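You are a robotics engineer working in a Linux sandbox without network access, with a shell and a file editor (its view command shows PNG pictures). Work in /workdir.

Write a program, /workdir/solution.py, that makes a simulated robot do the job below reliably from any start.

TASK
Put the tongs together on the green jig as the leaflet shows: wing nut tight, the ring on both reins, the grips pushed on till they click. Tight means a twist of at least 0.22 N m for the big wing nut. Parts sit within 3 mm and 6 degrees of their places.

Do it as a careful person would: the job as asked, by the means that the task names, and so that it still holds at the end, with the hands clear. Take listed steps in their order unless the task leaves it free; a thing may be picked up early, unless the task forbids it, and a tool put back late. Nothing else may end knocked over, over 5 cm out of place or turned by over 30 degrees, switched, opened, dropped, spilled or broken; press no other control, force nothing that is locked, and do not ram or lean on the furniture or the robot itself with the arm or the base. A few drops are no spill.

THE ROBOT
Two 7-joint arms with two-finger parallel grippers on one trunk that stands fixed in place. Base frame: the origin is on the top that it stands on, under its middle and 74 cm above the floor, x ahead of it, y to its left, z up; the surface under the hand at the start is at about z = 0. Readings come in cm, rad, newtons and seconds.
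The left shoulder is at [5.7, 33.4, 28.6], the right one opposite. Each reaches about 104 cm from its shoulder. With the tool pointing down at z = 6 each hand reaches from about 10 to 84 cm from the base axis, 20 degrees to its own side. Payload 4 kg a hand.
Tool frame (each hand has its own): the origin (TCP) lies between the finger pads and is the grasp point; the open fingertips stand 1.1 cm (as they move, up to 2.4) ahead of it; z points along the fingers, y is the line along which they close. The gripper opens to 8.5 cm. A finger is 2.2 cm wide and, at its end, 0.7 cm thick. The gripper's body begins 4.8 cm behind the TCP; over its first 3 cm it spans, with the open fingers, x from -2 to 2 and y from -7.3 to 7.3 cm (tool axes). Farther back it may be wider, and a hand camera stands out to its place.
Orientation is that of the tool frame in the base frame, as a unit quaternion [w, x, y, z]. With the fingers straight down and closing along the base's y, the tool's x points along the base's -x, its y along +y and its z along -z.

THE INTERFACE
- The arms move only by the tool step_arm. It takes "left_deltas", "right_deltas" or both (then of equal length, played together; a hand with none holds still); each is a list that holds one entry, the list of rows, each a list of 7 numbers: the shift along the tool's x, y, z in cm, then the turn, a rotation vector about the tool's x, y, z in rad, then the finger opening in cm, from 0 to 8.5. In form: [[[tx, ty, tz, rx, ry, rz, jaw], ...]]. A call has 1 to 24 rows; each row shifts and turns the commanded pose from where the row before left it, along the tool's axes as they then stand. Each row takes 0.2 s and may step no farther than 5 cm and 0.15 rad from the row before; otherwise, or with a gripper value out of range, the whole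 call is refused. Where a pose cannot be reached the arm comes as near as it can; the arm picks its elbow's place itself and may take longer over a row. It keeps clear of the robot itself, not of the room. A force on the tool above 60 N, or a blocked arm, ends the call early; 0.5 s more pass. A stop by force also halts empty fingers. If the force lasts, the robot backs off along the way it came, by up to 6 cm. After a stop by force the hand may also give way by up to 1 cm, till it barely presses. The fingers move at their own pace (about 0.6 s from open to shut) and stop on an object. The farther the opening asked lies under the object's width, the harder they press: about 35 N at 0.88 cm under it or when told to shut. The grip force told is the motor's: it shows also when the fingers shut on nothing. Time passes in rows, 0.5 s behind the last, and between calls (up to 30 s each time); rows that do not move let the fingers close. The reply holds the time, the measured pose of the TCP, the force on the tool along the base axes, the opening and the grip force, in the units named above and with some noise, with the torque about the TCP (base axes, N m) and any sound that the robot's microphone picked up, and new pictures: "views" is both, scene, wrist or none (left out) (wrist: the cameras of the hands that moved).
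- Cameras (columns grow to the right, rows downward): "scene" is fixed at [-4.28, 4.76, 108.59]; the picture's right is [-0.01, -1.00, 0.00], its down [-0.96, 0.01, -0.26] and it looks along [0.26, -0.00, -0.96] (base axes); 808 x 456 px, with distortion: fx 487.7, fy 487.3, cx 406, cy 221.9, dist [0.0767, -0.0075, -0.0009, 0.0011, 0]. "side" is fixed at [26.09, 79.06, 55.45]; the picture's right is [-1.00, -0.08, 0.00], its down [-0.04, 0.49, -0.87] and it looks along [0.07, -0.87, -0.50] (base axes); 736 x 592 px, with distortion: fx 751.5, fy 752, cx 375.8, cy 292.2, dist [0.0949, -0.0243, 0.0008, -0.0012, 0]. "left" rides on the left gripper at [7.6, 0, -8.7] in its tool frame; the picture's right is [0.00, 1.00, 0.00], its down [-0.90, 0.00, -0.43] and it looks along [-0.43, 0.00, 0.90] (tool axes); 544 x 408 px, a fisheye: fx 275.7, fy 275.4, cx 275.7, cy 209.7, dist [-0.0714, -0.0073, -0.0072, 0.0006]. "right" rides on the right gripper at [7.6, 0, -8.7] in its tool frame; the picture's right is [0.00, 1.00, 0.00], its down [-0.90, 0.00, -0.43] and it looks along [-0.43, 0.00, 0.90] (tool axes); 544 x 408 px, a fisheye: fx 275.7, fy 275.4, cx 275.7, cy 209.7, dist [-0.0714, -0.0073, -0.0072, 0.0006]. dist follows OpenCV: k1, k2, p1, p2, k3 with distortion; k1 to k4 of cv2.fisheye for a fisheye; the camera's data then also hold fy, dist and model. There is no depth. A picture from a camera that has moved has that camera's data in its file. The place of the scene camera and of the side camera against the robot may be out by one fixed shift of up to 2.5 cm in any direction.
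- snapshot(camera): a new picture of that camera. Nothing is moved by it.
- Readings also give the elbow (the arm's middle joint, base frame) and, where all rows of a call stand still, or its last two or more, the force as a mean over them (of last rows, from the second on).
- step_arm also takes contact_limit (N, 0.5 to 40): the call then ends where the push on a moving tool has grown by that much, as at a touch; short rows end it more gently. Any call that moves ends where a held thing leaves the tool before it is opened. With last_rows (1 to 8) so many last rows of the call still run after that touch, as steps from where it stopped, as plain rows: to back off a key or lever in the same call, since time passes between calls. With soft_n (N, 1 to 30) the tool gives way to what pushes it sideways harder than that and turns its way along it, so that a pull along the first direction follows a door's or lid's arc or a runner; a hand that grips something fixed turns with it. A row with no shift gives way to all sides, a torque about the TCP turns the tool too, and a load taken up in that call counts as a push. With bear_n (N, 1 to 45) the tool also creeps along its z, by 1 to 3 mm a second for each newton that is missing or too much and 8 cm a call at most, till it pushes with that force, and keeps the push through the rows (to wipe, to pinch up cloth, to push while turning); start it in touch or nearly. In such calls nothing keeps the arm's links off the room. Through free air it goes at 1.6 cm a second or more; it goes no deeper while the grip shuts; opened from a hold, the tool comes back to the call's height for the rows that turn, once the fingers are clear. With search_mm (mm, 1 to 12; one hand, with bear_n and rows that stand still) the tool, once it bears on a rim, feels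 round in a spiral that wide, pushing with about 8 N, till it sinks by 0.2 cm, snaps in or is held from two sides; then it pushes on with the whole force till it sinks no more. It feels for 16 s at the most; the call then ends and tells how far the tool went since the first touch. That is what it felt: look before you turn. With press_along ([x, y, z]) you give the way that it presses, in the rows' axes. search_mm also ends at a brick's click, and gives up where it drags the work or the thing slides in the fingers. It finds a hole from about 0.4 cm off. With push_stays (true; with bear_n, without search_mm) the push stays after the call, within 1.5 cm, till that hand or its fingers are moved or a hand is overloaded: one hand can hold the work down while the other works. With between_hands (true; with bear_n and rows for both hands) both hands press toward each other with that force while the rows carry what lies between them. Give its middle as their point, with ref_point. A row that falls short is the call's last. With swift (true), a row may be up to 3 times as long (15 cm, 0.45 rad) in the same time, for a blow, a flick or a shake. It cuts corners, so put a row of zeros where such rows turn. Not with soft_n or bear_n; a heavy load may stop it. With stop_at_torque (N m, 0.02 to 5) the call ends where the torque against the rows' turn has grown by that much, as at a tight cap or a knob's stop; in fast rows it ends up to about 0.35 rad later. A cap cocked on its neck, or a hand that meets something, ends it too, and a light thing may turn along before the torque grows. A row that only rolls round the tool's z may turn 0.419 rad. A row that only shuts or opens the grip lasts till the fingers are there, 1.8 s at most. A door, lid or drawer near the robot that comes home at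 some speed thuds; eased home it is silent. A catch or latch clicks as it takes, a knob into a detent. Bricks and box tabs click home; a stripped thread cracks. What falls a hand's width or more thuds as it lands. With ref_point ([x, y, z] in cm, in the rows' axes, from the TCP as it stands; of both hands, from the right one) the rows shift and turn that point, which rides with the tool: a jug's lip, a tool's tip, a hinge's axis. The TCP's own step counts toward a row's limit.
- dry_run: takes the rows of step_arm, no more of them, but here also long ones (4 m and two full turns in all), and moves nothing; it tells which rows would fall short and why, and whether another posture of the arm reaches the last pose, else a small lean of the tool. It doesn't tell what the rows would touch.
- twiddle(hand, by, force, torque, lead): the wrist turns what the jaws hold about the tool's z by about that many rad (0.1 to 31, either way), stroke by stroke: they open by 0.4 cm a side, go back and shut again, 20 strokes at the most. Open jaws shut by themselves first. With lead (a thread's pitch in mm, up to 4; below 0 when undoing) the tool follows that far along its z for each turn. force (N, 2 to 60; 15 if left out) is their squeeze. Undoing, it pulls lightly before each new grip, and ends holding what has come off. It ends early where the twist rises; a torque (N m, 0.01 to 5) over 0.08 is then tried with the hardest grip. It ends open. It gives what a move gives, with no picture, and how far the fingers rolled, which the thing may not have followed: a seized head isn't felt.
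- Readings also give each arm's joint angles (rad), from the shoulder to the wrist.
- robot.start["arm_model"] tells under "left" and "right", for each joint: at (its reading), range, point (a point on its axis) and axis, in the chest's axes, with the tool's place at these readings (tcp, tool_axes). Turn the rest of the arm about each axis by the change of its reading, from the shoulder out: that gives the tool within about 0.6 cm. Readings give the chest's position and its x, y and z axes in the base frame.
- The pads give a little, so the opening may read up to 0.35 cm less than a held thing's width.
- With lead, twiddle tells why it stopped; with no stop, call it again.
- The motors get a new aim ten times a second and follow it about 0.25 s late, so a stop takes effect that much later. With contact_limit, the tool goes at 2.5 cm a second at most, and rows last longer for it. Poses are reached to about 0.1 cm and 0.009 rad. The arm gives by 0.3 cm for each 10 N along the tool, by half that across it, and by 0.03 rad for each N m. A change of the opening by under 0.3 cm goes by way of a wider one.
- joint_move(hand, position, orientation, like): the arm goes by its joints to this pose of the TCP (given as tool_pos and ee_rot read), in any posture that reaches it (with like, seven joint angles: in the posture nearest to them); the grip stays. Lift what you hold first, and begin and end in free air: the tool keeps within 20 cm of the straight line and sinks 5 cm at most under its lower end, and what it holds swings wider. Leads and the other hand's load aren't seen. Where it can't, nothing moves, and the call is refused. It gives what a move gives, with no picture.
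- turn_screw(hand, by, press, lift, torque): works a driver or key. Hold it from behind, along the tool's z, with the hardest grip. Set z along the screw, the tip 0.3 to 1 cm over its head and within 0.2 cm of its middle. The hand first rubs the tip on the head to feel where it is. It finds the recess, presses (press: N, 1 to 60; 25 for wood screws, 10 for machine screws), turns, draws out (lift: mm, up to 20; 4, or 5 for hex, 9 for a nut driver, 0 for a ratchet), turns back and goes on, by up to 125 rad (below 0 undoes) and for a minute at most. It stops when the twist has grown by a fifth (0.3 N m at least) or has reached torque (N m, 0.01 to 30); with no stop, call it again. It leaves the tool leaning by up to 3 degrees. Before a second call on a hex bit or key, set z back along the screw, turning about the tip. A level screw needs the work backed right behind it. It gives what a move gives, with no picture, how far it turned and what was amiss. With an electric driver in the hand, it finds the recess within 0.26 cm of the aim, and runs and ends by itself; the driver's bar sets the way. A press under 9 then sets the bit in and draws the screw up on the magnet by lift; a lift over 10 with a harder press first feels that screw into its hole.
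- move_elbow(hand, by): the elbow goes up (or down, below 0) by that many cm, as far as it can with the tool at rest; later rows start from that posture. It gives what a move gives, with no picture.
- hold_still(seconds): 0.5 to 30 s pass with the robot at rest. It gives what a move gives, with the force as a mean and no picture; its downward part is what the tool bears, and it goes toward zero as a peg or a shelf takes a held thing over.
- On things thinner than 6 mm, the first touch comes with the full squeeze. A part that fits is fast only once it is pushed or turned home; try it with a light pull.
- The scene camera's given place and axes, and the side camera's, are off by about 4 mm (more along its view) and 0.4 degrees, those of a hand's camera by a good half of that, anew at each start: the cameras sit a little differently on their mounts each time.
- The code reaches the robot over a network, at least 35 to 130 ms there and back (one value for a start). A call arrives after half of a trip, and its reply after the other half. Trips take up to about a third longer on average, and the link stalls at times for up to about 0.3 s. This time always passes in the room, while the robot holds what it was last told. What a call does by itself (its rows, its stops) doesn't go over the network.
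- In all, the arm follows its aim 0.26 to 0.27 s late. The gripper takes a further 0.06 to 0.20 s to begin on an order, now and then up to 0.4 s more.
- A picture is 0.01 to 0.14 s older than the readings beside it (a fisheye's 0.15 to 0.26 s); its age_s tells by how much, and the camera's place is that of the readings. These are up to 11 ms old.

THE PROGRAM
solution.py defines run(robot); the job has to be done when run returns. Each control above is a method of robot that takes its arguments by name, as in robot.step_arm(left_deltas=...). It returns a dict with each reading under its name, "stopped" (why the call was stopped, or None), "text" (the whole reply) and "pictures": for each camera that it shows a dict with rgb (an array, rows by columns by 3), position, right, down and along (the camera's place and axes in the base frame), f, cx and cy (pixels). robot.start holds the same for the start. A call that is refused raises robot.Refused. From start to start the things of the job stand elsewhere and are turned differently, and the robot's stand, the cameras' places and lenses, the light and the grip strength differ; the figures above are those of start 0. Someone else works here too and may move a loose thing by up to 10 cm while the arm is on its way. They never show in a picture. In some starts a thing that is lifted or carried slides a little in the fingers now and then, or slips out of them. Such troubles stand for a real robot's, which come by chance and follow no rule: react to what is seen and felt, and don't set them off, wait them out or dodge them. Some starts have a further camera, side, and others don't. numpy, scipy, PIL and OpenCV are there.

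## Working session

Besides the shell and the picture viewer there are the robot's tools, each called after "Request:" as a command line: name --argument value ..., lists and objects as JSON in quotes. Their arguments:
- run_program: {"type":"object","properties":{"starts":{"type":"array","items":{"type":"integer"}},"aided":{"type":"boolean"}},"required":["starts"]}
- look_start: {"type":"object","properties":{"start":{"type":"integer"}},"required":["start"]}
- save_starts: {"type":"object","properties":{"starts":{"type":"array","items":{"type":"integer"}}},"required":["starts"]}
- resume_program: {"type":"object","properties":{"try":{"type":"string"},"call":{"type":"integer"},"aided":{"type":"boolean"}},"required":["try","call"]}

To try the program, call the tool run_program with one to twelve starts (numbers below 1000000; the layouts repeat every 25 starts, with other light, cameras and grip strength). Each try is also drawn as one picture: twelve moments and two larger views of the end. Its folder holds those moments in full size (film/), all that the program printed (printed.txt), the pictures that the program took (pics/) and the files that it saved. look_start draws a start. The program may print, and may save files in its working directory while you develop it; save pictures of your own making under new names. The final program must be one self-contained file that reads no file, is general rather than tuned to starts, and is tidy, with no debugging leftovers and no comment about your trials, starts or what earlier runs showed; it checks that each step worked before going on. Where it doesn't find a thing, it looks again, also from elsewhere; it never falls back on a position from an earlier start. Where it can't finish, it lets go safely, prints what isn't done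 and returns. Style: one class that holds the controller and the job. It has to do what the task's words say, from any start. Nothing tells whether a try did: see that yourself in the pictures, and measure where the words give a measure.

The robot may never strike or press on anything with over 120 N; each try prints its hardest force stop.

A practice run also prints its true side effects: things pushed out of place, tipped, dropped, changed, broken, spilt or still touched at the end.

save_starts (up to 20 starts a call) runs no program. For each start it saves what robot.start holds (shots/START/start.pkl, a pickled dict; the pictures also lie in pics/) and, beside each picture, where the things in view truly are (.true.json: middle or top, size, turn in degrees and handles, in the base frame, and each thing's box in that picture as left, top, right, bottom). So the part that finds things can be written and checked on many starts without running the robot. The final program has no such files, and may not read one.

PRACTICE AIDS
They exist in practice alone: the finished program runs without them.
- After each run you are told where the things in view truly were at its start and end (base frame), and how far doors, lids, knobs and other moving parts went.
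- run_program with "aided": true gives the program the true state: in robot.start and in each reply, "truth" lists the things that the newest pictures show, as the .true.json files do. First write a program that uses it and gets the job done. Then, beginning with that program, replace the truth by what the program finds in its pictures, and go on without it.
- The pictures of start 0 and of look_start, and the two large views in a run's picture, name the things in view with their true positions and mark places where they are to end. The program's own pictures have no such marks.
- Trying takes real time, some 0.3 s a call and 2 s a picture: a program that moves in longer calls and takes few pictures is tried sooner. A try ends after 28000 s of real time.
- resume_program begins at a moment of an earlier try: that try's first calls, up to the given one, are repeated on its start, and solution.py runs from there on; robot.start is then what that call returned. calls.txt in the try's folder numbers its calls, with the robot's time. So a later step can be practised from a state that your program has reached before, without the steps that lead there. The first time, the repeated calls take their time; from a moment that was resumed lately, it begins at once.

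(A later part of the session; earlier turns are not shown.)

```bash
cd /workdir; grep -v "^   #" runs/038_start7/log.txt | sed -E 's/ q \[[^]]*\]//' | cut -c1-200 | head -90
```

```text
STEP survey call 194 t 624 real 526 cpu 0
STEP keep_at_hand wing nut call 194 t 624 real 526 cpu 0
STEP keep_at_hand ring call 194 t 624 real 526 cpu 0
STEP keep_at_hand first grip call 194 t 624 real 526 cpu 0
STEP keep_at_hand second grip call 194 t 624 real 526 cpu 0
STEP mount bolt call 194 t 624 real 526 cpu 0
STEP mount lower half call 194 t 624 real 526 cpu 0
STEP mount brass washer call 194 t 624 real 526 cpu 0
STEP mount upper half call 194 t 624 real 526 cpu 0
STEP mount steel washer call 194 t 624 real 526 cpu 0
STEP mount wing nut call 194 t 624 real 526 cpu 0
  fit v64 wing nut [26.61 1.81 1.24|119.0 0.0 36.6] d [0.00 0.00 0.00|0.0 0.0 0.0] q-0.00 s0.00 c-0.00 seen0.71 T[28.48  5.82  1.3 ] y-39 t68
  spot v64 wing nut r2 [28.01 4.06 1.17|121.0 4.1 66.6] q0.26 seen0.71 T[28.48  5.82  1.3 ] y-39 t68
  spot v64 wing nut r13 [28.00 4.96 1.89|124.8 -9.4 142.4] q0.62 seen0.65 T[28.48  5.82  1.3 ] y-39 t68
  fit v65 wing nut [27.26 4.91 1.48|109.8 -34.1 118.7] d [0.48 -0.68 -0.12|-24.6 -1.6 32.8] q0.36 s0.40 c0.28 seen0.68 T[28.48  5.82  1.3 ] y-39 t68
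  spot v65 wing nut r2 [27.78 6.64 1.29|112.2 -14.5 48.6] q0.39 seen0.49 T[28.48  5.82  1.3 ] y-39 t68
  spot v65 wing nut r13 [26.72 7.64 1.68|86.5 0.4 -24.2] q0.42 seen0.53 T[28.48  5.82  1.3 ] y-39 t68
  fit v66 wing nut [28.24 5.00 1.80|116.4 -4.7 160.5] d [-0.17 0.05 0.18|-7.7 12.2 -14.0] q0.28 s0.34 c0.13 seen0.64 T[28.48  5.82  1.3 ] y-39 t68
  spot v66 wing nut r2 [27.03 5.39 1.86|75.9 -7.4 130.3] q0.38 seen0.74 T[28.48  5.82  1.3 ] y-39 t68
  spot v66 wing nut r13 [27.03 5.39 1.86|75.9 -7.4 130.3] q0.38 seen0.74 T[28.48  5.82  1.3 ] y-39 t68
  spot v67 wing nut  [26.56 7.30 0.89|93.7 -0.5 -15.8] q0.52 seen0.67 T[28.48  5.82  1.3 ] y-39 t68
  spot v68 wing nut  [-1.17 4.80 2.31|120.5 -3.1 -20.6] q0.69 seen0.64 T[28.48  5.82  1.3 ] y-39 t68
  fit v69 wing nut [-1.15 4.61 2.45|111.5 -4.6 -40.4] d [0.06 -0.01 0.11|-12.0 -16.0 11.8] q0.41 s0.47 c0.29 seen0.64 T[28.48  5.82  1.3 ] y-39 t68
  spot v69 wing nut r2 [-2.69 6.16 0.95|78.5 3.0 -13.9] q0.32 seen0.80 T[28.48  5.82  1.3 ] y-39 t68
  spot v69 wing nut r13 [-8.55 5.60 2.15|87.0 -6.3 154.5] q0.33 seen0.65 T[28.48  5.82  1.3 ] y-39 t68
  fit v70 wing nut [-1.22 4.90 2.69|106.9 -7.4 -12.3] d [-0.14 0.13 -0.14|-12.9 9.3 -0.5] q0.50 s0.54 c0.41 seen0.68 T[28.48  5.82  1.3 ] y-39 t68
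  spot v70 wing nut r2 [-1.49 4.80 2.50|115.9 -6.8 -11.7] q0.47 seen0.67 T[28.48  5.82  1.3 ] y-39 t68
  spot v70 wing nut r13 [10.17 6.24 0.79|-4.9 0.5 -179.9] q0.36 seen0.80 T[28.48  5.82  1.3 ] y-39 t68
  fit v71 wing nut [-1.23 5.00 2.41|110.6 11.3 -20.2] d [-0.10 -0.13 -0.04|-9.1 -6.9 -12.7] q0.44 s0.49 c0.35 seen0.71 T[28.48  5.82  1.3 ] y-39 t68
  spot v71 wing nut r2 [-1.79 5.05 2.18|110.3 -8.8 -9.5] q0.42 seen0.71 T[28.48  5.82  1.3 ] y-39 t68
  spot v71 wing nut r13 [-1.72 5.30 1.54|82.2 -8.7 -10.5] q0.38 seen0.70 T[28.48  5.82  1.3 ] y-39 t68
  spot v72 wing nut  [-17.44 34.30 1.26|129.2 -8.7 -76.2] q0.50 seen0.61 T[28.48  5.82  1.3 ] y-39 t68
  spot v73 wing nut  [-2.20 4.89 1.55|87.1 -5.3 11.1] q0.54 seen0.75 T[28.48  5.82  1.3 ] y-39 t68
  spot v74 wing nut  [-8.55 6.61 0.53|-5.1 0.2 -177.0] q0.48 seen0.68 T[28.48  5.82  1.3 ] y-39 t68
  spot v75 wing nut  [27.16 7.26 1.85|119.5 3.2 -29.1] q0.44 seen0.53 T[28.48  5.82  1.3 ] y-39 t68
  spot v76 wing nut  [27.90 7.10 1.46|120.1 0.8 -22.1] q0.61 seen0.54 T[28.48  5.82  1.3 ] y-39 t68
  fit v77 wing nut [28.10 7.22 1.63|105.1 3.0 -34.7] d [0.10 -0.08 -0.09|-15.1 -12.0 4.4] q0.28 s0.33 c0.16 seen0.51 T[28.48  5.82  1.3 ] y-39 t68
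  spot v77 wing nut r2 [26.92 7.35 1.06|87.9 -1.6 -30.1] q0.41 seen0.45 T[28.48  5.82  1.3 ] y-39 t68
  spot v77 wing nut r13 [26.84 7.80 2.00|82.3 -2.6 -21.9] q0.44 seen0.55 T[28.48  5.82  1.3 ] y-39 t68
  fit v78 wing nut [27.58 7.06 1.65|115.9 11.4 -33.8] d [-0.21 0.08 0.17|-2.5 -15.3 -3.6] q0.44 s0.42 c0.50 seen0.52 T[28.48  5.82  1.3 ] y-39 t68
  spot v78 wing nut r2 [27.44 6.79 1.32|123.1 4.7 -33.1] q0.40 seen0.48 T[28.48  5.82  1.3 ] y-39 t68
  spot v78 wing nut r13 [27.55 6.39 1.28|135.8 4.1 -35.4] q0.41 seen0.52 T[28.48  5.82  1.3 ] y-39 t68
  fit v79 wing nut [27.62 6.52 1.60|119.5 1.1 -40.0] d [-0.01 0.23 0.52|-1.5 -15.6 8.9] q0.26 s0.25 c0.29 seen0.61 T[28.48  5.82  1.3 ] y-39 t68
  spot v79 wing nut r2 [26.45 7.13 1.17|101.9 -1.6 -6.7] q0.33 seen0.79 T[28.48  5.82  1.3 ] y-39 t68
  spot v79 wing nut r13 [27.75 6.44 0.58|-13.2 3.2 179.4] q0.44 seen0.79 T[28.48  5.82  1.3 ] y-39 t68
  spot v80 wing nut  [-8.97 6.02 1.33|89.8 -1.6 151.8] q0.59 seen0.60 T[28.48  5.82  1.3 ] y-39 t68
  fit v81 wing nut [-9.18 6.16 1.72|89.0 -4.3 137.8] d [0.32 -0.02 0.15|-1.8 -14.0 2.8] q0.39 s0.36 c0.44 seen0.62 T[28.48  5.82  1.3 ] y-39 t68
  spot v81 wing nut r2 [-9.06 5.55 3.91|108.4 -5.1 137.8] q0.37 seen0.71 T[28.48  5.82  1.3 ] y-39 t68
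  spot v81 wing nut r13 [-9.16 5.85 2.72|90.6 -3.5 136.6] q0.39 seen0.66 T[28.48  5.82  1.3 ] y-39 t68
  fit v82 wing nut [-7.96 7.02 4.42|98.8 -1.9 161.1] d [-0.07 0.09 0.15|9.3 9.3 0.3] q0.32 s0.40 c0.14 seen0.75 T[28.48  5.82  1.3 ] y-39 t68
  spot v82 wing nut r2 [-6.99 8.34 3.47|126.2 -0.9 1.4] q0.38 seen0.61 T[28.48  5.82  1.3 ] y-39 t68
  spot v82 wing nut r13 [-16.38 12.51 1.10|109.9 -2.0 131.4] q0.31 seen0.79 T[28.48  5.82  1.3 ] y-39 t68
  fit v83 wing nut [-8.68 6.56 1.50|91.1 -1.0 158.3] d [-0.07 -0.03 0.59|1.4 6.5 -0.6] q0.34 s0.32 c0.39 seen0.43 T[28.48  5.82  1.3 ] y-39 t68
  spot v83 wing nut r2 [-7.60 8.18 3.28|116.3 -13.7 -8.8] q0.36 seen0.57 T[28.48  5.82  1.3 ] y-39 t68
  spot v83 wing nut r13 [-1.07 3.11 1.33|81.3 -3.3 131.4] q0.46 seen0.71 T[28.48  5.82  1.3 ] y-39 t68
  spot v84 wing nut  [-17.46 34.28 1.27|129.6 -8.3 -76.5] q0.49 seen0.61 T[28.48  5.82  1.3 ] y-39 t68
  spot v85 wing nut  [-2.37 5.19 1.49|84.9 -5.4 15.5] q0.61 seen0.75 T[28.48  5.82  1.3 ] y-39 t68
SETBACK RuntimeError('the wing nut cannot be made out')
STEP mount wing nut call 240 t 882 real 881 cpu 135
  fit v86 wing nut [-2.48 5.02 1.13|65.5 -25.4 -0.9] d [-0.18 -0.36 0.11|-26.6 -16.5 19.5] q0.36 s0.42 c0.22 seen0.77 T[28.48  5.82  1.3 ] y-39 t68
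  spot v86 wing nut r2 [-0.55 6.55 1.72|117.8 2.5 33.2] q0.30 seen0.65 T[28.48  5.82  1.3 ] y-39 t68
  spot v86 wing nut r13 [-2.10 6.47 1.04|84.1 1.8 -30.1] q0.33 seen0.82 T[28.48  5.82  1.3 ] y-39 t68
  fit v87 wing nut [-2.33 5.49 1.08|75.5 -26.0 4.1] d [0.07 -0.39 -0.31|-14.6 -12.0 20.1] q0.47 s0.47 c0.47 seen0.66 T[28.48  5.82  1.3 ] y-39 t68
  spot v87 wing nut r2 [-1.47 4.72 2.43|115.2 -5.3 -12.2] q0.49 seen0.69 T[28.48  5.82  1.3 ] y-39 t68
  spot v87 wing nut r13 [-1.29 4.87 1.61|87.2 -1.7 -14.5] q0.39 seen0.78 T[28.48  5.82  1.3 ] y-39 t68
  fit v88 wing nut [-2.21 5.19 1.28|86.4 -21.2 3.8] d [0.14 -0.23 0.02|-2.8 -12.2 15.1] q0.43 s0.44 c0.41 seen0.66 T[28.48  5.82  1.3 ] y-39 t68
  spot v88 wing nut r2 [-1.54 4.90 2.56|118.1 1.0 -15.3] q0.45 seen0.71 T[28.48  5.82  1.3 ] y-39 t68
  spot v88 wing nut r13 [-1.54 4.90 2.54|118.2 1.2 -15.3] q0.45 seen0.71 T[28.48  5.82  1.3 ] y-39 t68
  spot v89 wing nut  [27.76 4.66 1.26|82.0 0.8 145.0] q0.64 seen0.73 T[28.48  5.82  1.3 ] y-39 t68
  fit v90 wing nut [27.84 4.93 1.16|77.5 -3.5 143.2] d [0.09 -0.13 0.25|-4.7 -2.4 4.1] q0.49 s0.51 c0.43 seen0.76 T[28.48  5.82  1.3 ] y-39 t68
  spot v90 wing nut r2 [28.08 5.12 2.23|131.4 -4.9 143.1] q0.50 seen0.65 T[28.48  5.82  1.3 ] y-39 t68
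  spot v90 wing nut r13 [28.08 5.12 2.23|131.4 -4.9 143.1] q0.50 seen0.65 T[28.48  5.82  1.3 ] y-39 t68
  fit v91 wing nut [27.53 4.72 1.95|125.2 -32.3 120.6] d [0.18 -0.65 -0.29|-12.4 3.8 34.3] q0.24 s0.28 c0.14 seen0.66 T[28.48  5.82  1.3 ] y-39 t68
  spot v91 wing nut r2 [29.49 5.98 0.04|-1.7 -3.3 -147.9] q0.39 seen0.68 T[28.48  5.82  1.3 ] y-39 t68
  spot v91 wing nut r13 [26.78 7.78 1.98|83.9 0.1 -24.9] q0.45 seen0.54 T[28.48  5.82  1.3 ] y-39 t68
  fit v92 wing nut [28.18 5.02 1.97|121.1 -4.5 154.3] d [-0.16 -0.20 0.15|-9.9 8.2 -7.7] q0.24 s0.29 c0.14 seen0.62 T[28.48  5.82  1.3 ] y-39 t68
  spot v92 wing nut r2 [27.12 5.38 1.56|76.6 1.6 129.7] q0.39 seen0.67 T[28.48  5.82  1.3 ] y-39 t68
  spot v92 wing nut r13 [26.99 5.39 1.92|76.4 2.0 129.2] q0.36 seen0.69 T[28.48  5.82  1.3 ] y-39 t68
  spot v93 wing nut  [26.51 7.28 0.89|94.2 -0.4 -14.4] q0.50 seen0.68 T[28.48  5.82  1.3 ] y-39 t68
  spot v94 wing nut  [-0.02 5.48 3.25|90.8 -8.0 -0.4] q0.63 seen0.71 T[28.48  5.82  1.3 ] y-39 t68
  fit v95 wing nut [0.07 6.01 3.24|111.2 -6.6 -1.8] d [0.08 -0.04 -0.53|20.3 -1.4 -1.4] q0.36 s0.43 c0.20 seen0.81 T[28.48  5.82  1.3 ] y-39 t68
  spot v95 wing nut r2 [-1.65 3.23 1.91|131.9 2.8 129.6] q0.35 seen0.51 T[28.48  5.82  1.3 ] y-39 t68
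  spot v95 wing nut r13 [-2.19 6.46 1.13|83.6 5.6 -28.4] q0.31 seen0.83 T[28.48  5.82  1.3 ] y-39 t68
  fit v96 wing nut [-0.66 5.72 3.09|80.1 -2.0 -8.0] d [-0.66 -0.08 -0.23|-11.0 -7.6 -5.9] q0.32 s0.35 c0.26 seen0.72 T[28.48  5.82  1.3 ] y-39 t68
  spot v96 wing nut r2 [-0.89 3.97 0.14|-5.0 14.3 144.6] q0.41 seen0.69 T[28.48  5.82  1.3 ] y-39 t68
  spot v96 wing nut r13 [-0.89 3.97 0.14|-5.0 14.3 144.6] q0.41 seen0.69 T[28.48  5.82  1.3 ] y-39 t68
  fit v97 wing nut [-0.26 5.74 3.22|76.4 -8.2 2.0] d [-0.25 -0.01 -0.26|-14.0 2.4 0.2] q0.22 s0.32 c-0.02 seen0.77 T[28.48  5.82  1.3 ] y-39 t68
  spot v97 wing nut r2 [-2.02 4.08 1.85|126.9 5.5 113.5] q0.38 seen0.66 T[28.48  5.82  1.3 ] y-39 t68
  spot v97 wing nut r13 [-12.07 10.56 1.47|106.7 -0.1 118.8] q0.30 seen0.55 T[28.48  5.82  1.3 ] y-39 t68
  spot v98 wing nut  [27.51 6.47 1.23|119.6 1.5 -40.9] q0.50 seen0.54 T[28.48  5.82  1.3 ] y-39 t68
```

View /workdir/runs/038_start7/film.png

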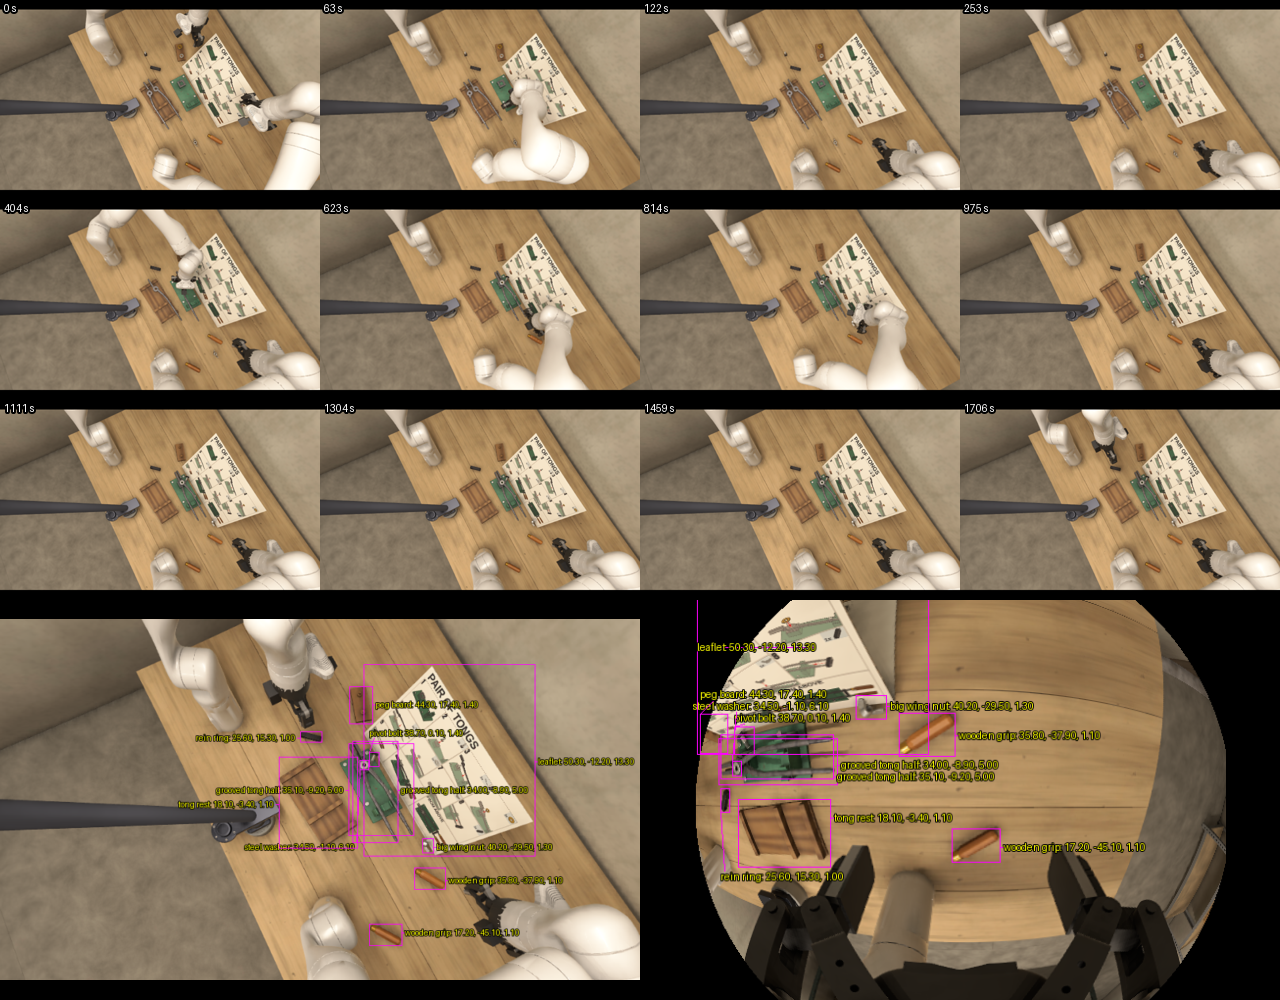

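```bash
cd /workdir; ls; wc -l src/*; cat /tmp/drops1.txt | tail -60; ps aux | grep python | head
```

```text
__pycache__
dev
pics
runs
shots
solution.py
src
start0
  367 src/a_head.py
   91 src/a_tables.py
  196 src/b_arm.py
  277 src/c_see.py
  138 src/d_plan.py
  259 src/e_job.py
    1 src/order
 1329 total
49 L0 steel washer at [-3.5 -1.4  0.7] tilt 0 FAIL 12s
41 L9 wing nut     at [16.6  8.5  1.2] tilt 119 R119(4.6) 29(9.1) MOUNT1.7 132s
50 L11 wing nut     at [ 25.  -14.4   1.2] tilt 119 29(8.4) MOUNT1.7 20s
52 L14 first grip   at [31.5 -5.6  1.1] tilt 0 MOUNT1.1 1s
53 L11 second grip  at [36.8  1.3  1.1] tilt 0 MOUNT1.0 1s
54 L4 bolt         at [-7.  -3.4  0.9] tilt 96 MOUNT9.9 3s
55 L14 lower half   at [-4.2 -9.6  1. ] tilt 0 0(4.4) MOUNT1.3 11s
56 L5 brass washer at [-34.6   5.4   0. ] tilt 0 MOUNT1.3 1s
51 L5 ring         at [-5.2 -3.   1.4] tilt 90 FAIL 21s
58 L7 steel washer at [ 2.3 -5.3  0.7] tilt 0 MOUNT2.4 1s
57 L0 upper half   at [  6.  -10.8   1.6] tilt 0 0(3.4) MOUNT2.4 11s
60 L2 ring         at [-4.9  5.6  1.6] tilt 0 MOUNT1.1 0s
61 L6 first grip   at [34.6 -1.9  1.1] tilt 0 MOUNT1.2 1s
62 L6 second grip  at [32.   0.2  1.1] tilt 0 MOUNT5.4 9s
63 L6 bolt         at [-18.3   5.7   0.9] tilt 96 MOUNT7.8 3s
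64 L7 lower half   at [-2.9 -7.1  1. ] tilt 0 MOUNT2.4 0s
59 L11 wing nut     at [4.8 2.7 1.9] tilt 119 FAIL 26s
66 L14 upper half   at [ 1.1 -6.5  1.6] tilt 0 MOUNT4.6 2s
65 L2 brass washer at [-21.2   1.1   0. ] tilt 0 R0(5.8) MOUNT1.2 11s
67 L11 steel washer at [-5.5  5.   0.7] tilt 0 R0(6.3) MOUNT0.9 15s
68 L7 wing nut     at [5.  0.7 1.6] tilt 92 FAIL 25s
70 L9 first grip   at [36.3 -7.8  1.1] tilt 0 MOUNT2.7 1s
71 L14 second grip  at [38.5 -2.6  1.1] tilt 0 MOUNT1.0 0s
72 L14 bolt         at [-24.    9.7   0.9] tilt 96 MOUNT8.3 3s
73 L12 lower half   at [ -1.6 -13.7   1. ] tilt 0 MOUNT2.4 1s
69 L0 ring         at [20.6  1.   1. ] tilt 0 FAIL 22s
74 L2 brass washer at [-7.2  0.4  0. ] tilt 0 FAIL 11s
76 L8 steel washer at [-11.4   3.6   0. ] tilt 0 MOUNT0.8 0s
75 L9 upper half   at [-1.7 -5.8  1.6] tilt 0 0(4.3) MOUNT2.5 12s
78 L10 ring         at [25.5 -1.7  0.9] tilt 0 O0(5.0) MOUNT1.1 12s
79 L1 first grip   at [46.9 -9.8  1.1] tilt 0 MOUNT1.6 1s
80 L13 second grip  at [49.5  8.9  1.1] tilt 0 MOUNT1.9 1s
81 L0 bolt         at [-13.3 -16.1   0.9] tilt 96 MOUNT7.5 3s
82 L10 lower half   at [ 5.  -4.8  1.6] tilt 0 MOUNT10.6 3s
83 L11 brass washer at [-7.6 -1.4  0. ] tilt 0 FAIL 15s
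84 L9 upper half   at [ -2.1 -12.2   1.6] tilt 0 MOUNT2.7 1s
85 L10 steel washer at [-7.9  1.2  0. ] tilt 0 FAIL 12s
86 L14 wing nut     at [26.5 -0.2  0.9] tilt 92 29(5.9) MOUNT1.7 21s
87 L9 ring         at [-11.4  -0.    1. ] tilt 0 0(1.4) MOUNT1.5 8s
88 L7 first grip   at [32.2 -6.6  1.1] tilt 0 MOUNT2.9 3s
89 L12 second grip  at [32.3  2.8  1.1] tilt 0 MOUNT1.7 1s
90 L9 bolt         at [-2.7  6.6  0.9] tilt 96 96(1.6) MOUNT8.0 18s
91 L11 lower half   at [ 1.2 -5.5  3.1] tilt 0 0(5.2) MOUNT1.8 14s
92 L6 brass washer at [-4.9 -6.1  0.7] tilt 0 MOUNT1.5 1s
93 L14 upper half   at [-8.7 -8.4  1. ] tilt 0 MOUNT3.7 2s
94 L0 steel washer at [-7.1 -2.8  0. ] tilt 0 FAIL 20s
95 L6 wing nut     at [0.  7.1 1.2] tilt 119 R119(4.3) 29(7.7) MOUNT1.0 67s
96 L12 ring         at [-11.3 -18.7   0.7] tilt 90 MOUNT7.0 11s
77 L0 wing nut     at [ 5.6 -4.   1.9] tilt 119 RO119(14.3) 29(7.6) MOUNT1.2 221s
97 L2 first grip   at [ 39.6 -10.1   1.1] tilt 0 MOUNT5.0 11s
99 L14 bolt         at [-22.8   8.7   0.9] tilt 96 MOUNT8.0 6s
100 L11 lower half   at [  0.8 -18.4   1.6] tilt 0 MOUNT3.7 1s
101 L4 brass washer at [-16.7   1.8   0. ] tilt 0 MOUNT1.3 1s
102 L6 upper half   at [ 2.2 -7.7  1.6] tilt 0 MOUNT6.8 3s
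103 L8 steel washer at [-9.1  0.8  0. ] tilt 0 FAIL 19s
98 L5 second grip  at [28.2  0.3  1.1] tilt 0 O0(8.9) MOUNT1.2 48s
105 L4 ring         at [25.5  5.8  0.7] tilt 90 MOUNT7.9 7s
106 L8 first grip   at [39.9 -5.   1.1] tilt 0 MOUNT3.2 3s
104 L10 wing nut     at [ 5.2 -1.9  1.9] tilt 119 FAIL 30s
107 L1 second grip  at [27.9 -1.2  1.1] tilt 0 O0(6.0) MOUNT1.9 17s
agent     6623  0.0  0.0   4320  2644 ?        S    00:37   0:00 grep python
```

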